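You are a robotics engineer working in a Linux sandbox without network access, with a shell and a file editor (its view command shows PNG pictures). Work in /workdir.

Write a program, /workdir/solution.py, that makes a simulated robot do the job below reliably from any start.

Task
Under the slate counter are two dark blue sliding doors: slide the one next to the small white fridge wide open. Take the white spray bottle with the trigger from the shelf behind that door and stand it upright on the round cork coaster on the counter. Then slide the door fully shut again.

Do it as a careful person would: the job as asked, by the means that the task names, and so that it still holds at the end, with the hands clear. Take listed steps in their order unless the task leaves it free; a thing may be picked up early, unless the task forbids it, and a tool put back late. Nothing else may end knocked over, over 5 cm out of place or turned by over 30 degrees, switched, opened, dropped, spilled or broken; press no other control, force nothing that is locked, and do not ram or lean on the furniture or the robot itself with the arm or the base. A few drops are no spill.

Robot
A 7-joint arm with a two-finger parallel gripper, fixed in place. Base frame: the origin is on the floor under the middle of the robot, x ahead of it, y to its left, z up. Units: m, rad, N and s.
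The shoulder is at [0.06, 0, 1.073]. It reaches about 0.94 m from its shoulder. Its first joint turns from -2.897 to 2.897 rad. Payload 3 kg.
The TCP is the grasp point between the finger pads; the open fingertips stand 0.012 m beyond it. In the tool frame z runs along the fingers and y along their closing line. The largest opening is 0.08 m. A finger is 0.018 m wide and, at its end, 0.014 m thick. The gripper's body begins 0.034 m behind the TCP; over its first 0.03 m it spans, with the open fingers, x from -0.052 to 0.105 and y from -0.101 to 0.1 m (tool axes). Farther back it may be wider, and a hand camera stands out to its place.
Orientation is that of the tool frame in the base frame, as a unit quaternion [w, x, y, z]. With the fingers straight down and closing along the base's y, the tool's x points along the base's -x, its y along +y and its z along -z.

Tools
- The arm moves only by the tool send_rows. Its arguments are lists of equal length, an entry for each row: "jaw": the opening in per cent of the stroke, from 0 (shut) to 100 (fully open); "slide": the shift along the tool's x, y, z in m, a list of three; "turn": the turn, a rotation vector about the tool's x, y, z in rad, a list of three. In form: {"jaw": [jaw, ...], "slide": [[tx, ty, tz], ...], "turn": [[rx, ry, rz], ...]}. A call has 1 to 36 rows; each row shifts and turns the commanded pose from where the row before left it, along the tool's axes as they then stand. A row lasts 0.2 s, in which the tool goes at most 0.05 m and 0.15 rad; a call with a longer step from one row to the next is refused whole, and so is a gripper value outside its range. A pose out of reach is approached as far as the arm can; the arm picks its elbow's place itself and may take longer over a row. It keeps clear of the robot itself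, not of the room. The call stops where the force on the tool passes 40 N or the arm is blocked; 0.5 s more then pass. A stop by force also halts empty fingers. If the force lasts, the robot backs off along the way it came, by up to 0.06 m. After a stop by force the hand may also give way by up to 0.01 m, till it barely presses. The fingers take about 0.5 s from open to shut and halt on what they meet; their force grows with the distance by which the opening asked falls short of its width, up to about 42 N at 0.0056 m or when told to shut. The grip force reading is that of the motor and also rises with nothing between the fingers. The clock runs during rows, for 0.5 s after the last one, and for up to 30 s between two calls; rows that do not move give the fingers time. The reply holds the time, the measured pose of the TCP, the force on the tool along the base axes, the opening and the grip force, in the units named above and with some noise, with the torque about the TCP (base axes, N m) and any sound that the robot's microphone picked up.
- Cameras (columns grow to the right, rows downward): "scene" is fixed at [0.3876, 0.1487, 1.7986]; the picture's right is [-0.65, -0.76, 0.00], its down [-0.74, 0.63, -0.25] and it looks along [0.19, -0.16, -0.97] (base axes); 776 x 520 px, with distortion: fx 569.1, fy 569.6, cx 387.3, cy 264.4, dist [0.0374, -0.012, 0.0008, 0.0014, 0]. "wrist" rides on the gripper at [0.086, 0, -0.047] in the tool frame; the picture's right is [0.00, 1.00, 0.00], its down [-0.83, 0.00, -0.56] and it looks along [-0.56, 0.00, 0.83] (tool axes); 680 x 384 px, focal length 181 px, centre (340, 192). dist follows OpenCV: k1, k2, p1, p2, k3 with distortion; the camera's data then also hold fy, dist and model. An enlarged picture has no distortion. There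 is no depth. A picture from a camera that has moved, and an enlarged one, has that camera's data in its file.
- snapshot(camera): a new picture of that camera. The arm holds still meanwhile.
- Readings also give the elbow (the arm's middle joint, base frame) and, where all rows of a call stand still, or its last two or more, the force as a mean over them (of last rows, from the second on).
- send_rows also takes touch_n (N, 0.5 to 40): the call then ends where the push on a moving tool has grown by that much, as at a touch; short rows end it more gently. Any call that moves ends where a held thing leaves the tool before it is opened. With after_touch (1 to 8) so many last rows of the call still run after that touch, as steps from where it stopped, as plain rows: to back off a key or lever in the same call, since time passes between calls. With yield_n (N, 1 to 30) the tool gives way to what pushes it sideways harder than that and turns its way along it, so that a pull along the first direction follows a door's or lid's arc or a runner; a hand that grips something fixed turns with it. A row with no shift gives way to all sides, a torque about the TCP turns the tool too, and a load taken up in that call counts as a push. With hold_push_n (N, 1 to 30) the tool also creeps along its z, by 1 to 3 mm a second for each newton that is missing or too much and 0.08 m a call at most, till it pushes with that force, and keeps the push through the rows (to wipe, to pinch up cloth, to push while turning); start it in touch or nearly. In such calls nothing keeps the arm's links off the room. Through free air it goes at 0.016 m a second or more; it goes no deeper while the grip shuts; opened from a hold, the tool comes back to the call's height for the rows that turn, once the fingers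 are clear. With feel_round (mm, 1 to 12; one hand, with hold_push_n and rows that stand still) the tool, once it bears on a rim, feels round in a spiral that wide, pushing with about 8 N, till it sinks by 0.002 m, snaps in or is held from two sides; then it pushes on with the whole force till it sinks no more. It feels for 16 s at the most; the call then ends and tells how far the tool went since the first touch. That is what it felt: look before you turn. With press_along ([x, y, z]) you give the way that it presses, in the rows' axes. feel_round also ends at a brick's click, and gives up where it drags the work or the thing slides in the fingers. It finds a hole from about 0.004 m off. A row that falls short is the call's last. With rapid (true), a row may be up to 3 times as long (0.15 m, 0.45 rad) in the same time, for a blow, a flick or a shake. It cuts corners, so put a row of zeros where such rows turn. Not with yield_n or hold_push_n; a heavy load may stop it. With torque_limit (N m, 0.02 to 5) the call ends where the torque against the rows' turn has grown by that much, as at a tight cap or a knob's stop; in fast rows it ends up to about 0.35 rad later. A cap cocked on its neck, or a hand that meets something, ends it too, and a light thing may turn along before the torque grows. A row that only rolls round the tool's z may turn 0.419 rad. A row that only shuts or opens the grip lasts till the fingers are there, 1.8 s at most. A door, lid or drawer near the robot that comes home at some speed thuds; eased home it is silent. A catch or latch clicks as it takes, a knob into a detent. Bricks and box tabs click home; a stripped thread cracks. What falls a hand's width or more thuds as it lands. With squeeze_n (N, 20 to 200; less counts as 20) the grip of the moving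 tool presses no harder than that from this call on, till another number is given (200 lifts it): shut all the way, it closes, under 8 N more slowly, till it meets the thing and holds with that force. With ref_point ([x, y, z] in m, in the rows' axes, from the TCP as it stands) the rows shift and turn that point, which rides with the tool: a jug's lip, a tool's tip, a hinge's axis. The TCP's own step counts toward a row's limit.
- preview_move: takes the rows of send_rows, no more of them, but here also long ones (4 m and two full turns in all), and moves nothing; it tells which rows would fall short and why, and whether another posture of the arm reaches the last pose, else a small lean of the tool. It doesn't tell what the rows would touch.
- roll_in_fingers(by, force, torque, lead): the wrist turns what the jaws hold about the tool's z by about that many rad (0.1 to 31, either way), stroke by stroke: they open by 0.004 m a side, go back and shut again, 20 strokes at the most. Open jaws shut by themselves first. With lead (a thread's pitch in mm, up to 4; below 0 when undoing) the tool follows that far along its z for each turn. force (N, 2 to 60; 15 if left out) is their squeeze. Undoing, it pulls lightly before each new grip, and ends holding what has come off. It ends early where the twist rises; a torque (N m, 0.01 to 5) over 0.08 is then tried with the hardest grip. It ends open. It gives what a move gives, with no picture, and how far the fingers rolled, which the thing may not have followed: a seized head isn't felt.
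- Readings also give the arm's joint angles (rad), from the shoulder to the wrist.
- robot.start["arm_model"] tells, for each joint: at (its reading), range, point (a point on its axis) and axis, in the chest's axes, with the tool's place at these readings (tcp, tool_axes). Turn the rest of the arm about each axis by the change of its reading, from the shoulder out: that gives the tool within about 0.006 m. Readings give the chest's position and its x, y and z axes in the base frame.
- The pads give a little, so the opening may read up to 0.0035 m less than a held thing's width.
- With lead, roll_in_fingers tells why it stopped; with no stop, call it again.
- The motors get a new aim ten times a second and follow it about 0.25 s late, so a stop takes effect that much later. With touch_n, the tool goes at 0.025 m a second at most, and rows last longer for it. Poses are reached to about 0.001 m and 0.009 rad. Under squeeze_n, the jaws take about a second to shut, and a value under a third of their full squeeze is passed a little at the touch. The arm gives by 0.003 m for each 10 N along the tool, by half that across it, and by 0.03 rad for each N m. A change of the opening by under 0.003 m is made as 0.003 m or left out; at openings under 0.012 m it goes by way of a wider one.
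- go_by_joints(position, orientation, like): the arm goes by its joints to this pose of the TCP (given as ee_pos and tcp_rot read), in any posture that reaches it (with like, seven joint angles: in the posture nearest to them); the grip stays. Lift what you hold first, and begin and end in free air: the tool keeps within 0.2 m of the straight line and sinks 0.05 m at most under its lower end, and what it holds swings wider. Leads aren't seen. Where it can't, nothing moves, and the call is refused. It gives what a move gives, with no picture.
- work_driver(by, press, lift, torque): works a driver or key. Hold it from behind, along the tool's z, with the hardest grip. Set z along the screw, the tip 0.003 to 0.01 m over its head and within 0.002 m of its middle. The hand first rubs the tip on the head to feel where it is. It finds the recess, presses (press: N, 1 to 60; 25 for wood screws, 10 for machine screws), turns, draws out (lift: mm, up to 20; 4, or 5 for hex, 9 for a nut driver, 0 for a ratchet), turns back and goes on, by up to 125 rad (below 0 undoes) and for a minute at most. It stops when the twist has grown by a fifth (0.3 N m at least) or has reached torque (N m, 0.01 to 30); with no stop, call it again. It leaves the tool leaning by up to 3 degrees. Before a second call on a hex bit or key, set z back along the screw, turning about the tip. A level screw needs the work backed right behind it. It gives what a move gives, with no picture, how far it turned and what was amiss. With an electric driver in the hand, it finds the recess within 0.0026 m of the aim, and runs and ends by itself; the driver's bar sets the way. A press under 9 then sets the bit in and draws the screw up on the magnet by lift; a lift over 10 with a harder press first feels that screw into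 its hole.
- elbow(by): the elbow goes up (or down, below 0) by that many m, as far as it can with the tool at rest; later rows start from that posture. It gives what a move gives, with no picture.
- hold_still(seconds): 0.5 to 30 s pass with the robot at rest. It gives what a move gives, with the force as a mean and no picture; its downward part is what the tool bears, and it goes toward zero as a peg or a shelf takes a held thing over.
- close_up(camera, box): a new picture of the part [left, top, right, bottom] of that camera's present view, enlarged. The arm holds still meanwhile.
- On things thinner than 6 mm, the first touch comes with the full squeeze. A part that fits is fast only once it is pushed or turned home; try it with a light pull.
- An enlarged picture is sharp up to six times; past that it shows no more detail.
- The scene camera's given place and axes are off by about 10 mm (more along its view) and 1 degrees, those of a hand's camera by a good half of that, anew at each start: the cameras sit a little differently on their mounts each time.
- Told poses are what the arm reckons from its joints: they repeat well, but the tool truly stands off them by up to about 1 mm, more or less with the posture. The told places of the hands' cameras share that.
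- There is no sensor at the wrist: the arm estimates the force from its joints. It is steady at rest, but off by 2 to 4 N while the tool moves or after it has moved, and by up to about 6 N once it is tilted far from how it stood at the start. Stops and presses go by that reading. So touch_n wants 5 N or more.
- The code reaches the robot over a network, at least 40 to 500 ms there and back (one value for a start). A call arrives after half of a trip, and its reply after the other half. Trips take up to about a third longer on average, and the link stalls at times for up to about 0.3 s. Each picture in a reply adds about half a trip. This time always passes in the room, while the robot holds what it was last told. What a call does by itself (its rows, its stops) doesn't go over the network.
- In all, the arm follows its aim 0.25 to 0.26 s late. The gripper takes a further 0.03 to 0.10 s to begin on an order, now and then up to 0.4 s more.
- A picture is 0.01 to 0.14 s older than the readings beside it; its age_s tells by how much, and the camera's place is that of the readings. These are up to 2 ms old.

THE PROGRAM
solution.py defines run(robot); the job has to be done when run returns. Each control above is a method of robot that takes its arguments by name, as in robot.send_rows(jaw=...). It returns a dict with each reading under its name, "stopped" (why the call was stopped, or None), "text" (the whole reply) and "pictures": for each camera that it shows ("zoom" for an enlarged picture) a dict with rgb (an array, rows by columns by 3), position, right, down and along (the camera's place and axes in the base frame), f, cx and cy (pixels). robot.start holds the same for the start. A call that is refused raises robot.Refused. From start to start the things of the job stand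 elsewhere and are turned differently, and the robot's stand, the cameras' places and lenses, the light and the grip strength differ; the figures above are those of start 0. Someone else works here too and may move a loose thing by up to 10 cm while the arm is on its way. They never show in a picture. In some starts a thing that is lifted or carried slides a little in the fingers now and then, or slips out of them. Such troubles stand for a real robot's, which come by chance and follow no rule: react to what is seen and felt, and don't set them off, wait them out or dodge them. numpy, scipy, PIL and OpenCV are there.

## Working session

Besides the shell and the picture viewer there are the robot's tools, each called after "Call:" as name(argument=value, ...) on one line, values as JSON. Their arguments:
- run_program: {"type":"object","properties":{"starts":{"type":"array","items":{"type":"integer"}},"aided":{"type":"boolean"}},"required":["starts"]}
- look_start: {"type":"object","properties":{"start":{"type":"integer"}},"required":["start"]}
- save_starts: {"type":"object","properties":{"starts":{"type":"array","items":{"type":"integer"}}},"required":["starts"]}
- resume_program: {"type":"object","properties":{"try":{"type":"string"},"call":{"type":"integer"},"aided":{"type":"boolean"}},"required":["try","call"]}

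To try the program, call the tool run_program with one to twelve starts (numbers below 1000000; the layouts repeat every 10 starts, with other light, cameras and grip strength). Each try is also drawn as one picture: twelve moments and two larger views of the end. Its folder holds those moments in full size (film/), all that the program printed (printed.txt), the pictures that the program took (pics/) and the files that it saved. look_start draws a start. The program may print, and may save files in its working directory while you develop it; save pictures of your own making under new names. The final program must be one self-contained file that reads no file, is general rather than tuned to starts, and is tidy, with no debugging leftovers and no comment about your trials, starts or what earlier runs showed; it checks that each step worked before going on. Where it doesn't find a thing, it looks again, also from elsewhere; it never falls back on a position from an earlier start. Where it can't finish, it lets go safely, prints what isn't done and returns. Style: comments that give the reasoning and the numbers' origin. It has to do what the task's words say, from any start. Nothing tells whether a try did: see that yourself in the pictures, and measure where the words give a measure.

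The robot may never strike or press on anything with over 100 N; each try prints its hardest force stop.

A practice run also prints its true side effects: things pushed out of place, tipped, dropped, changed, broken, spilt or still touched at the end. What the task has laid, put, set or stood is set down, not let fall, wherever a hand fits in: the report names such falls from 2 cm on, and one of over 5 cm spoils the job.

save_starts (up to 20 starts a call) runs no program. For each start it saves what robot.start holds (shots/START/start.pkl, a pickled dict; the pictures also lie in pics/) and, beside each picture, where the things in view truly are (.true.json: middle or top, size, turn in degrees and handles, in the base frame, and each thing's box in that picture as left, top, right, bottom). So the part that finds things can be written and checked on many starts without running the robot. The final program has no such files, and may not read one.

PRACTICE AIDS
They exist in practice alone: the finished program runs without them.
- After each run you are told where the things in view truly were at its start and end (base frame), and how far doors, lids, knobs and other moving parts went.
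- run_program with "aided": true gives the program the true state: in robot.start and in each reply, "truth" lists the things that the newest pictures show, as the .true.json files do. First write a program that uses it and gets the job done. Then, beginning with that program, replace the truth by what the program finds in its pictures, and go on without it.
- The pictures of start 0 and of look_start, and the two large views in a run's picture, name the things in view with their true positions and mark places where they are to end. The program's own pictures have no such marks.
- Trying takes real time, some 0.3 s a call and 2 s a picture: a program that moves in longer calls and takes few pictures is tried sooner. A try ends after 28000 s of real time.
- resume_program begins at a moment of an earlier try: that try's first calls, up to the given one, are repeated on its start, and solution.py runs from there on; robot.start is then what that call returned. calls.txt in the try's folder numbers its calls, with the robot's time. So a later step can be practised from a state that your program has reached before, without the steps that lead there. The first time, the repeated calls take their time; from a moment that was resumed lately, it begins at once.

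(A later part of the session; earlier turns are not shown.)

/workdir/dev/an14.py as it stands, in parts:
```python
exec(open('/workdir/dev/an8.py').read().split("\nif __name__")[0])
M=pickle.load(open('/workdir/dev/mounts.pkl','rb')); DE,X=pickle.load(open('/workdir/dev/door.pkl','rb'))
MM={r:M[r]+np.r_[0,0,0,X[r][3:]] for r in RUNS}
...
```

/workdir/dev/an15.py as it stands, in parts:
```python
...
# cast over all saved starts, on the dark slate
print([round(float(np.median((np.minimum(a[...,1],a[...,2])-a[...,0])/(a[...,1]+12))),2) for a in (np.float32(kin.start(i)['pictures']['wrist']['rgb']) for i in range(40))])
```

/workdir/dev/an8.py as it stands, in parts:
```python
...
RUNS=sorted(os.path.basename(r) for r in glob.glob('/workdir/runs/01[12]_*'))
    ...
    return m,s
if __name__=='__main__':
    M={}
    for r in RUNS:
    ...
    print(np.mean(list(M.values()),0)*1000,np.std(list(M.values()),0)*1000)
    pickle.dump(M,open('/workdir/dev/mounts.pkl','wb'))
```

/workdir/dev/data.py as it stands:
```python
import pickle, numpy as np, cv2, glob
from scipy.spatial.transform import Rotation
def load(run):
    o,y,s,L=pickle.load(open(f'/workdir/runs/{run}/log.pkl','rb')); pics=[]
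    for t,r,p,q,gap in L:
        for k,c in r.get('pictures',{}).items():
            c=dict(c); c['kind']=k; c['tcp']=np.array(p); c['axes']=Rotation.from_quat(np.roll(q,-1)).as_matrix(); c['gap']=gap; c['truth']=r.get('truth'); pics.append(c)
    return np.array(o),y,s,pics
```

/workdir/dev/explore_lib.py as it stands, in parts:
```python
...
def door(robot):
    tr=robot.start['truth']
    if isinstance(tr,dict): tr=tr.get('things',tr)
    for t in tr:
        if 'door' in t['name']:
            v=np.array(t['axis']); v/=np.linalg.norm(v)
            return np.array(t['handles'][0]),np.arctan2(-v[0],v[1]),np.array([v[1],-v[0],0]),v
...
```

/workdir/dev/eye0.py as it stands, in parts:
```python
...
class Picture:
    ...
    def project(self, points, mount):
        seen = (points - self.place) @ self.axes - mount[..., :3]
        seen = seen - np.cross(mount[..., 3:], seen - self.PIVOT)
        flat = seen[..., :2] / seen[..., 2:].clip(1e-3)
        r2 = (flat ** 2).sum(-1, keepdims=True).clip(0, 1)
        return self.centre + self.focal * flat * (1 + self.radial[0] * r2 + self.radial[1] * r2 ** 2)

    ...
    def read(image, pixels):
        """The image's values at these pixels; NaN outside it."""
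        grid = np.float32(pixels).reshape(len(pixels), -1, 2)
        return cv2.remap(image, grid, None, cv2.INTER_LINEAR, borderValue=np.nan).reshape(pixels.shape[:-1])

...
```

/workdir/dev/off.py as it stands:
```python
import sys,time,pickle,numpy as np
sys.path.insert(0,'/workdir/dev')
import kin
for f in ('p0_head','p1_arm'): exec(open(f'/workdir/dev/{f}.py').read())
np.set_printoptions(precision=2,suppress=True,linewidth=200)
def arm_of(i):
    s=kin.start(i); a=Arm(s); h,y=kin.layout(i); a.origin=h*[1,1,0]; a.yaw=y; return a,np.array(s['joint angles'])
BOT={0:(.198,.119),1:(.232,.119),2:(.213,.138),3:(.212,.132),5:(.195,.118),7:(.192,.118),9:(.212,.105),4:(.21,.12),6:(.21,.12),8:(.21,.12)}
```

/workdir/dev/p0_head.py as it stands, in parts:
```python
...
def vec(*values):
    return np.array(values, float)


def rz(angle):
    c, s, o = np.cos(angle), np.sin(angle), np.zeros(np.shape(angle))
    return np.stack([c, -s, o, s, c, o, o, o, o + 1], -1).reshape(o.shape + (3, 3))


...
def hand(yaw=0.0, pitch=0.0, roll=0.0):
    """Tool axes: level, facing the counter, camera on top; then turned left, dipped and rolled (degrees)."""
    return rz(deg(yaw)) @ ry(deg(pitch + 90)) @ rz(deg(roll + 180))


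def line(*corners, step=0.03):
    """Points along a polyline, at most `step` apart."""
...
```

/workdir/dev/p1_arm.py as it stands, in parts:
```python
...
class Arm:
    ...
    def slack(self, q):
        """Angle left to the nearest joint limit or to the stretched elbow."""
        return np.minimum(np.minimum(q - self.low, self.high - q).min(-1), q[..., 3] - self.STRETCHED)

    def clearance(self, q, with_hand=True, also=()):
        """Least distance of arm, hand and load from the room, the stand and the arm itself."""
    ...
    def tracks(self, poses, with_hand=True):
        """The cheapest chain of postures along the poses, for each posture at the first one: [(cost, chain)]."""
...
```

View /workdir/dev/m.png

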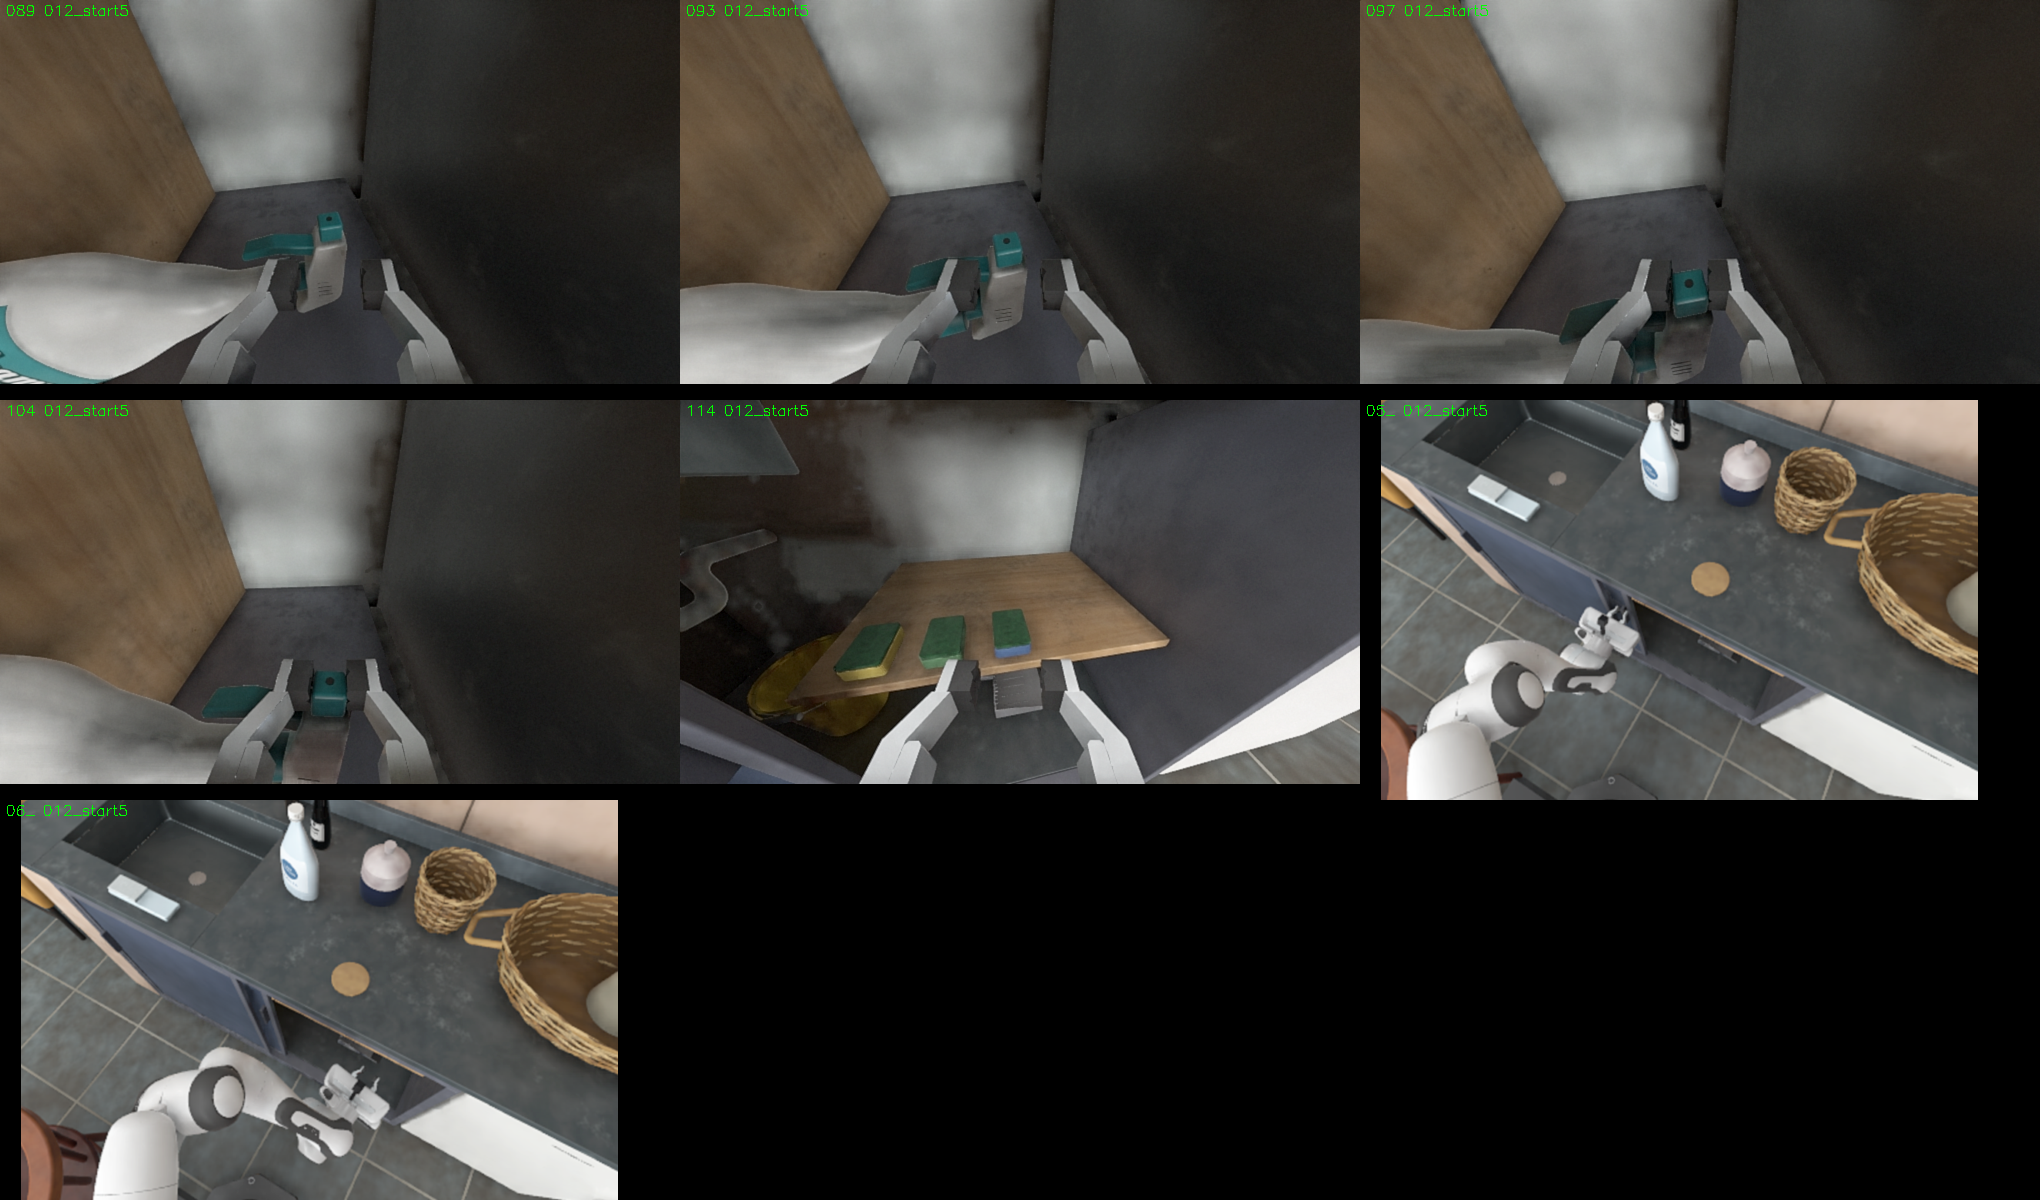

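```bash
cd /workdir; cat > dev/an16.py <<'E'
exec(open('/workdir/dev/off.py').read())
for L in (0,1,2,3,5,6,8,9):
    a,q=arm_of(L)
    for (v0,v1,back) in ((0,0.54,0.052),(0,0.54,0.03),(0,0.3,.052),(0.3,0.54,0.03)):
        best=[]
        for z in (0.615,0.59,0.56,0.53,0.505):
            for pitch in (-10,-5,0,5,10,15):
                path=line(vec(-0.008-back,v0,z),vec(-0.008,v0,z),vec(-0.008,v1,z),vec(-0.008-back,v1,z))
                for c,ch in a.tracks([(p,hand(0,pitch)) for p in path],False):
                    best.append((c,z,pitch,a.slack(ch).min(),a.clearance(ch,False).min()))
        best.sort()
        good=sorted(best,key=lambda b:-min(b[3]/0.07,b[4]/0.02))
        print(L,v0,v1,back,np.round(best[:1],3).tolist(),np.round(good[:1],3).tolist())
E
time python dev/an16.py; grep -v "snap\|close" runs/012_start1/trace.txt | sed -n 5,40p | cut -c1-190
```

```text
0 0 0.54 0.052 [[1.093, 0.615, -5.0, 0.082, 0.08]] [[1.154, 0.615, -10.0, 0.082, 0.082]]
0 0 0.54 0.03 [[1.071, 0.615, -5.0, 0.082, 0.08]] [[1.128, 0.615, -10.0, 0.082, 0.082]]
0 0 0.3 0.052 [[0.857, 0.615, 0.0, 0.219, 0.084]] [[0.857, 0.615, 0.0, 0.219, 0.084]]
0 0.3 0.54 0.03 [[0.816, 0.615, 0.0, 0.336, 0.077]] [[0.829, 0.615, -5.0, 0.303, 0.08]]
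1 0 0.54 0.052 [[1.775, 0.56, -5.0, 0.055, 0.019]] [[1.775, 0.56, -5.0, 0.055, 0.019]]
1 0 0.54 0.03 [[1.639, 0.56, -5.0, 0.061, 0.024]] [[1.639, 0.56, -5.0, 0.061, 0.024]]
1 0 0.3 0.052 [[0.794, 0.615, 0.0, 0.389, 0.059]] [[0.929, 0.56, 5.0, 0.28, 0.08]]
1 0.3 0.54 0.03 [[1.952, 0.505, 15.0, 0.116, 0.018]] [[2.377, 0.505, 15.0, 0.103, 0.025]]
2 0 0.54 0.052 [[1.39, 0.615, 5.0, 0.076, 0.026]] [[1.39, 0.615, 5.0, 0.076, 0.026]]
2 0 0.54 0.03 [[1.257, 0.615, 10.0, 0.134, 0.028]] [[1.257, 0.615, 10.0, 0.134, 0.028]]
2 0 0.3 0.052 [[0.883, 0.59, 10.0, 0.335, 0.03]] [[1.076, 0.53, 15.0, 0.162, 0.045]]
2 0.3 0.54 0.03 [[1.397, 0.615, 15.0, 0.172, 0.062]] [[1.466, 0.615, 15.0, 0.189, 0.062]]
3 0 0.54 0.052 [[1.099, 0.615, 0.0, 0.11, 0.077]] [[1.121, 0.615, -5.0, 0.111, 0.08]]
3 0 0.54 0.03 [[1.086, 0.615, 0.0, 0.11, 0.077]] [[1.108, 0.615, -5.0, 0.111, 0.08]]
3 0 0.3 0.052 [[0.959, 0.615, 5.0, 0.294, 0.083]] [[0.966, 0.615, 5.0, 0.294, 0.083]]
3 0.3 0.54 0.03 [[0.916, 0.615, 0.0, 0.206, 0.077]] [[0.92, 0.615, -5.0, 0.207, 0.08]]
5 0 0.54 0.052 [[1.713, 0.615, -5.0, 0.026, 0.08]] [[1.713, 0.615, -5.0, 0.026, 0.08]]
5 0 0.54 0.03 [[1.62, 0.615, -5.0, 0.026, 0.08]] [[1.62, 0.615, -5.0, 0.026, 0.08]]
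5 0 0.3 0.052 [[0.897, 0.615, 0.0, 0.24, 0.084]] [[0.897, 0.615, 0.0, 0.24, 0.084]]
5 0.3 0.54 0.03 [[0.884, 0.615, 0.0, 0.268, 0.077]] [[0.887, 0.615, -5.0, 0.276, 0.08]]
6 0 0.54 0.052 [[1.019, 0.615, 0.0, 0.172, 0.077]] [[1.054, 0.615, -5.0, 0.172, 0.08]]
6 0 0.54 0.03 [[1.015, 0.615, 0.0, 0.172, 0.077]] [[1.048, 0.615, -5.0, 0.172, 0.08]]
6 0 0.3 0.052 [[1.014, 0.615, 0.0, 0.172, 0.048]] [[1.22, 0.615, 0.0, 0.172, 0.056]]
6 0.3 0.54 0.03 [[0.979, 0.615, 10.0, 0.345, 0.068]] [[1.005, 0.615, 5.0, 0.298, 0.073]]
8 0 0.54 0.052 [[1.22, 0.615, 0.0, 0.086, 0.04]] [[1.299, 0.615, -5.0, 0.087, 0.032]]
8 0 0.54 0.03 [[1.211, 0.615, 0.0, 0.086, 0.04]] [[1.287, 0.615, -5.0, 0.088, 0.032]]
8 0 0.3 0.052 [[1.114, 0.56, 10.0, 0.163, 0.026]] [[1.18, 0.53, 15.0, 0.125, 0.038]]
8 0.3 0.54 0.03 [[1.04, 0.56, 10.0, 0.289, 0.029]] [[1.213, 0.505, 15.0, 0.182, 0.05]]
9 0 0.54 0.052 [[1.437, 0.615, -5.0, 0.04, 0.08]] [[1.437, 0.615, -5.0, 0.04, 0.08]]
9 0 0.54 0.03 [[1.367, 0.615, -5.0, 0.04, 0.08]] [[1.367, 0.615, -5.0, 0.04, 0.08]]
9 0 0.3 0.052 [[0.821, 0.615, 0.0, 0.268, 0.084]] [[0.821, 0.615, 0.0, 0.268, 0.084]]
9 0.3 0.54 0.03 [[0.797, 0.615, -5.0, 0.3, 0.08]] [[0.834, 0.615, -10.0, 0.288, 0.082]]
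4 go_by_j 6.8 [-0.0672  0.107   1.001 ] F [-0.6 -0.1  0. ] gap 0.0799 q [ 0.    0.12  0.11  2.09  0.34  1.25 -1.17] cl 0.145 sl 0.95 off 0.12  
5 go_by_j 7.8 [-0.0853  0.0752  0.9871] F [-1.4 -0.7  0.4] gap 0.0799 q [-0.18  0.16  0.21  2.08  0.35  1.24 -1.32] cl 0.146 sl 0.95 off 0.03  
6 go_by_j 9.8 [-0.1505  0.0079  0.9001] F [-0.8 -0.6  0.2] gap 0.0799 q [-0.4   0.45  0.22  1.93  0.37  1.38 -1.2 ] cl 0.117 sl 1.10 off 0.00  
7 go_by_j 11.4 [-0.1323  0.1049  0.7885] F [-0.1 -1.1  1.3] gap 0.0799 q [-0.52  0.76  0.26  2.1   0.96  1.38 -0.92] cl 0.123 sl 0.94 off 0.01  
8 go_by_j 13.0 [-0.1278  0.1655  0.7074] F [-0.6 -2.4 -1.2] gap 0.0799 q [-0.65  1.07  0.31  2.26  1.54  1.37 -0.64] cl 0.139 sl 0.66 off 0.01  
9 go_by_j 14.9 [-0.1402  0.2     0.6598] F [-0.1 -0.8 -1.5] gap 0.0799 q [-0.72  1.24  0.33  2.35  1.87  1.37 -0.49] cl 0.047 sl 0.49 off 0.00  
12 send_ro 16.9 [-0.1401  0.2     0.6599] F [-0.1 -1.  -1.5] gap 0.0238 q [-0.72  1.24  0.33  2.35  1.87  1.37 -0.49] cl 0.048 sl 0.49 {}  
13 go_by_j 19.7 [-0.0698  0.0001  0.6117] F [-1.2 -1.9 -1.4] gap 0.0238 q [-0.63  1.32  0.35  1.79  1.82  1.14 -0.04] cl 0.144 sl 0.41 off 0.01  
15 send_ro 21.7 [-0.04   -0.0002  0.6121] F [-0.1 -1.3 -0.5] gap 0.0238 q [-0.59  1.35  0.38  1.74  1.86  1.1  -0.04] cl 0.115 sl 0.38 {'touch_n': 8}  
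18 send_ro 23.9 [-0.0093  0.0004  0.6122] F [-1.3 -0.6 -1.5] gap 0.0238 q [-0.54  1.37  0.41  1.68  1.89  1.07 -0.03] cl 0.085 sl 0.35 {'touch_n': 8}  
19 send_ro 25.5 [-0.0093  0.0001  0.6124] F [-1.6 -1.2 -1.2] gap 0.012 q [-0.54  1.37  0.41  1.68  1.89  1.07 -0.03] cl 0.085 sl 0.36 {}  
20 go_by_j 26.5 [-0.0093  0.0001  0.6124] F [-2.  -1.6 -1.3] gap 0.012 q [-0.41  1.32  0.28  1.69  2.    1.19  0.01] cl 0.085 sl 0.40 off 0.01  
21 send_ro 28.1 [-0.0093  0.0666  0.6123] F [ 1.6 -8.4 -1.1] gap 0.012 q [-0.41  1.3   0.32  1.84  2.07  1.2  -0.14] cl 0.115 sl 0.43 {}  
22 send_ro 29.7 [-0.0093  0.1368  0.6124] F [ 0.5 -7.3 -1.1] gap 0.012 q [-0.4   1.31  0.37  1.97  2.14  1.23 -0.28] cl 0.144 sl 0.42 {}  
23 send_ro 31.3 [-0.0093  0.2069  0.6125] F [ 1.8 -8.5 -1. ] gap 0.012 q [-0.39  1.34  0.41  2.06  2.22  1.27 -0.42] cl 0.137 sl 0.39 {}  
24 send_ro 32.9 [-0.0093  0.2768  0.6125] F [ 4.7 -7.6 -2.3] gap 0.012 q [-0.35  1.4   0.46  2.13  2.28  1.32 -0.56] cl 0.091 sl 0.33 {}  
25 go_by_j 33.8 [-0.0093  0.2766  0.6125] F [ 0.6 -2.2 -2.3] gap 0.012 q [-0.28  1.36  0.41  2.14  2.32  1.38 -0.51] cl 0.092 sl 0.37 off 0.01  
26 send_ro 34.7 [-0.0094  0.2932  0.6126] F [-0.7 -8.2 -1.3] gap 0.012 q [-0.27  1.38  0.43  2.15  2.34  1.39 -0.55] cl 0.081 sl 0.35 {}  
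27 go_by_j 35.5 [-0.0094  0.2932  0.6126] F [-0.2 -2.2 -1.2] gap 0.012 q [-0.27  1.38  0.43  2.15  2.34  1.39 -0.55] cl 0.081 sl 0.35 off 0.00  
28 send_ro 37.1 [-0.0094  0.2932  0.6126] F [-0.1 -1.9 -1.5] gap 0.0218 q [-0.27  1.38  0.43  2.15  2.34  1.39 -0.55] cl 0.081 sl 0.35 {}  
29 send_ro 38.7 [-0.06    0.2927  0.6132] F [ 0.1 -2.  -0.7] gap 0.0218 q [-0.32  1.36  0.36  2.25  2.26  1.46 -0.57] cl 0.049 sl 0.37 {}  
30 send_ro 40.0 [-0.0598  0.2927  0.6132] F [ 0.1 -1.9 -0.6] gap 0.025 q [-0.32  1.36  0.36  2.25  2.26  1.46 -0.57] cl 0.050 sl 0.37 {}  
31 go_by_j 41.8 [-0.0699  0.293   0.5294] F [-0.2 -1.5  0.9] gap 0.025 q [-0.24  1.53  0.3   2.04  2.28  1.42 -0.52] cl 0.094 sl 0.19 off 0.01  
        BOTTLE [0.2319 0.1188 0.575 ] yaw 0.0 tilt 0 [0.44, 0.71] rel [ 0.3018 -0.1742  0.0456]
33 send_ro 43.7 [-0.04    0.2934  0.5305] F [-0.7 -0.8 -0.8] gap 0.025 q [-0.21  1.53  0.34  2.    2.33  1.36 -0.52] cl 0.103 sl 0.20 {'touch_n': 8}  
36 send_ro 45.9 [-0.0078  0.2927  0.5301] F [-1.  -1.6 -1.1] gap 0.025 q [-0.18  1.54  0.38  1.93  2.36  1.31 -0.5 ] cl 0.119 sl 0.19 {'touch_n': 8}  
37 send_ro 47.4 [-0.0078  0.2929  0.5302] F [-1.3 -1.7 -0.2] gap 0.012 q [-0.18  1.54  0.38  1.93  2.36  1.31 -0.5 ] cl 0.119 sl 0.19 {}  
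38 go_by_j 48.3 [-0.0078  0.2929  0.5302] F [-1.4 -1.3  0.1] gap 0.012 q [-0.11  1.51  0.34  1.94  2.41  1.35 -0.46] cl 0.119 sl 0.22 off 0.02  
39 send_ro 49.9 [-0.0079  0.3599  0.5302] F [-1.8 -7.6  0.8] gap 0.012 q [-0.06  1.57  0.4   1.97  2.48  1.41 -0.56] cl 0.089 sl 0.16 {}  
40 go_by_j 50.8 [-0.008   0.3598  0.5302] F [ 0.6 -0.8  0.1] gap 0.012 q [-0.    1.54  0.37  1.97  2.52  1.44 -0.52] cl 0.089 sl 0.18 off 0.03  
41 send_ro 52.3 [-0.0079  0.425   0.5302] F [-2.5 -8.1  0. ] gap 0.012 q [ 0.05  1.62  0.44  1.97  2.58  1.48 -0.62] cl 0.053 sl 0.11 {}  
42 go_by_j 53.1 [-0.0079  0.425   0.5302] F [-1.6 -2.1 -0.2] gap 0.012 q [ 0.06  1.61  0.43  1.98  2.59  1.49 -0.61] cl 0.052 sl 0.12 off 0.01  
43 send_ro 54.5 [-0.0079  0.425   0.5303] F [-1.1 -2.  -0.6] gap 0.0221 q [ 0.06  1.61  0.43  1.98  2.59  1.49 -0.61] cl 0.052 sl 0.12 {}  
44 send_ro 56.2 [-0.0576  0.4247  0.5309] F [ 0.9 -1.5 -1.4] gap 0.0221 q [ 0.03  1.62  0.38  2.08  2.53  1.59 -0.64] cl 0.023 sl 0.11 {}  
45 send_ro 57.6 [-0.0576  0.4247  0.5309] F [ 1.  -1.6 -1.2] gap 0.025 q [ 0.03  1.62  0.38  2.08  2.53  1.59 -0.64] cl 0.023 sl 0.11 {}  
46 go_by_j 59.2 [-0.0704  0.4248  0.53  ] F [-0.2 -1.9 -1.1] gap 0.025 q [ 0.16  1.68  0.28  2.02  2.48  1.84 -0.56] cl 0.034 sl 0.05 off 0.02  
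real	0m48.599s
user	0m47.961s
sys	0m0.507s
```

```bash
cd /workdir; cat > dev/an17.py <<'E'
exec(open('/workdir/dev/an8.py').read().split("\nif __name__")[0])
M=pickle.load(open('/workdir/dev/mounts.pkl','rb')); DE,X=pickle.load(open('/workdir/dev/door.pkl','rb'))
MM={r:M[r]+np.r_[0,0,0,X[r][3:]] for r in RUNS}
U,V=np.arange(-0.04,0.45,0.002),np.arange(-0.1,0.66,0.002)
def top(p,m,o,y):
    G=np.stack(np.meshgrid(U,V,[0.913],indexing='ij'),-1)[:,:,0]
    px=p.project(G@rz(-y)+o,m)
    return [p.read(np.ascontiguousarray(p.rgb[...,k]),px) for k in range(3)]
def find(r,g,b):
    cork=np.nan_to_num((((r-b)/(r+12)-0.2)/0.1).clip(0,1)*(g>0.55*r))
    light=r+g+b
    slate=(light<1.7*np.nanmedian(light))&(np.abs(g-r)<0.25*(g+12))
    ev=cork-slate*(1-cork)
    rad=np.hypot(*np.mgrid[-31:32,-31:32])*0.002
    disc,ring=np.float32(rad<0.047),np.float32((rad>=0.047)&(rad<0.062))
    f=lambda a,k:cv2.filter2D(np.float32(a),-1,k/k.sum(),borderType=cv2.BORDER_CONSTANT)
    fit=f(cork,disc)-2*f(slate*(1-cork),disc)-2*f(cork,ring)+0.2*f(slate*(1-cork),ring)
    i,j=np.unravel_index(fit.argmax(),fit.shape)
    return vec(U[i],V[j]),fit[i,j],f(cork,disc)[i,j],ev
ims=[]
for r in RUNS:
    o,y,s,P=data.load(r); t=[t for t in json.load(open('/workdir/shots/%s/pics/000_scene.true.json'%r.split('start')[1]))['things'] if 'coaster' in t['name']] if (json:=__import__('json')) else 0
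    c=((np.array(t[0]['centre'])-o)@rz(y))[:2]
    hi=[w for w in P if w['kind']=='wrist' and w['tcp'][2]>1.0]
    views=[('scene',s['pictures']['scene'],np.zeros(6)),('start',s['pictures']['wrist'],MM[r])]+[('w%d'%k,w,MM[r]) for k,w in enumerate(hi)]
    line=r.ljust(12)
    for n,w,m in views:
        ch=top(Picture(w),m,o,y); x,sc,part,ev=find(*ch)
        line+=' |%s %4.0f %4.0f %.2f %.2f'%(n,*((x-c)*1e3),sc,part)
        if r in('011_start0','012_start16','012_start9') and n in('scene','w0','w3'):
            ims.append(np.hstack([np.nan_to_num(np.dstack(ch[::-1])),np.repeat(128+127*ev[...,None],3,2)])[::-1,::-1].astype(np.uint8))
    print(line)
cv2.imwrite('/workdir/dev/m.png',np.vstack([np.hstack(ims[i:i+3]) for i in range(0,9,3)]))
E
python dev/an17.py 2>&1 | grep -v Warn
```

```text
011_start0   |scene   -9   -6 1.11 1.00 |start   -9    8 0.68 1.00 |w0   -1   -8 0.42 0.76 |w1  117  -76 0.06 0.00 |w2  103  -62 0.07 0.00 |w3  313  -66 0.29 0.94
011_start3   |scene    8    2 1.06 1.00 |start    2   -2 0.66 1.00 |w0    2   -6 0.83 0.81 |w1  262  -66 0.16 0.42 |w2  224  -72 0.09 0.25 |w3  232 -340 0.27 0.62
012_start1   |scene  -44    5 1.06 0.95 |start  -10    9 0.33 1.00
012_start10  |scene   13   20 1.01 1.00 |start   -3    4 0.68 1.00 |w0   -1   -4 0.76 1.00 |w1  153 -348 0.09 0.20 |w2  153 -348 0.20 0.37 |w3  165 -340 0.10 0.59
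012_start13  |scene    0    8 1.13 0.99 |start   -6    0 0.62 1.00
012_start16  |scene    5   10 1.02 1.00 |start   -1   -8 0.72 0.90 |w0    1   -2 0.77 1.00 |w1  199 -324 0.32 0.37 |w2   97 -386 0.26 0.33 |w3   -1    0 0.32 0.44
012_start2   |scene    2    2 0.90 1.00 |start   -8   -4 0.32 1.00 |w0   -2   -2 0.63 1.00 |w1   60 -364 0.07 0.62 |w2   64 -362 0.09 0.66 |w3  216 -350 0.26 0.74
012_start22  |scene   -8  -22 0.95 1.00 |start   -6   -2 0.36 1.00 |w0   -2   -2 0.77 1.00 |w1   54 -374 0.30 0.37 |w2   56 -374 0.35 0.39 |w3  214 -350 0.30 0.77
012_start4   |scene   10  -10 1.00 1.00 |start  -14    0 0.80 0.93 |w0    0   -6 0.69 1.00 |w1  126 -346 0.40 0.56 |w2  272  -72 0.36 0.95 |w3   -2   -2 0.28 0.44
012_start5   |scene  -23    0 1.10 0.98 |start   -1   -4 0.66 1.00
012_start6   |scene    3  -18 0.88 1.00 |start   -5    0 0.57 1.00 |w0    3   -4 0.83 1.00 |w1  113 -384 0.09 0.55 |w2  109 -388 0.31 0.41 |w3  257 -380 0.20 0.54
012_start7   |scene   26   -7 0.67 1.00 |start  -10    5 0.55 1.00 |w0    2   -5 0.77 1.00 |w1  166 -275 0.16 0.41 |w2   82 -351 0.07 0.13 |w3  234 -321 0.46 0.83
012_start8   |scene   19   -3 0.89 1.00 |start    3    3 0.67 1.00 |w0   -1   -1 0.83 1.00 |w1  139 -277 0.35 0.45 |w2   59 -355 0.19 0.26 |w3  217 -321 0.29 0.88
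012_start9   |scene   -1   -4 0.92 1.00 |start   -9   -2 0.43 1.00 |w0    1   -2 0.65 1.00 |w1   93 -340 0.15 0.72 |w2   99 -338 0.19 0.73 |w3  217  -76 0.34 0.70
```

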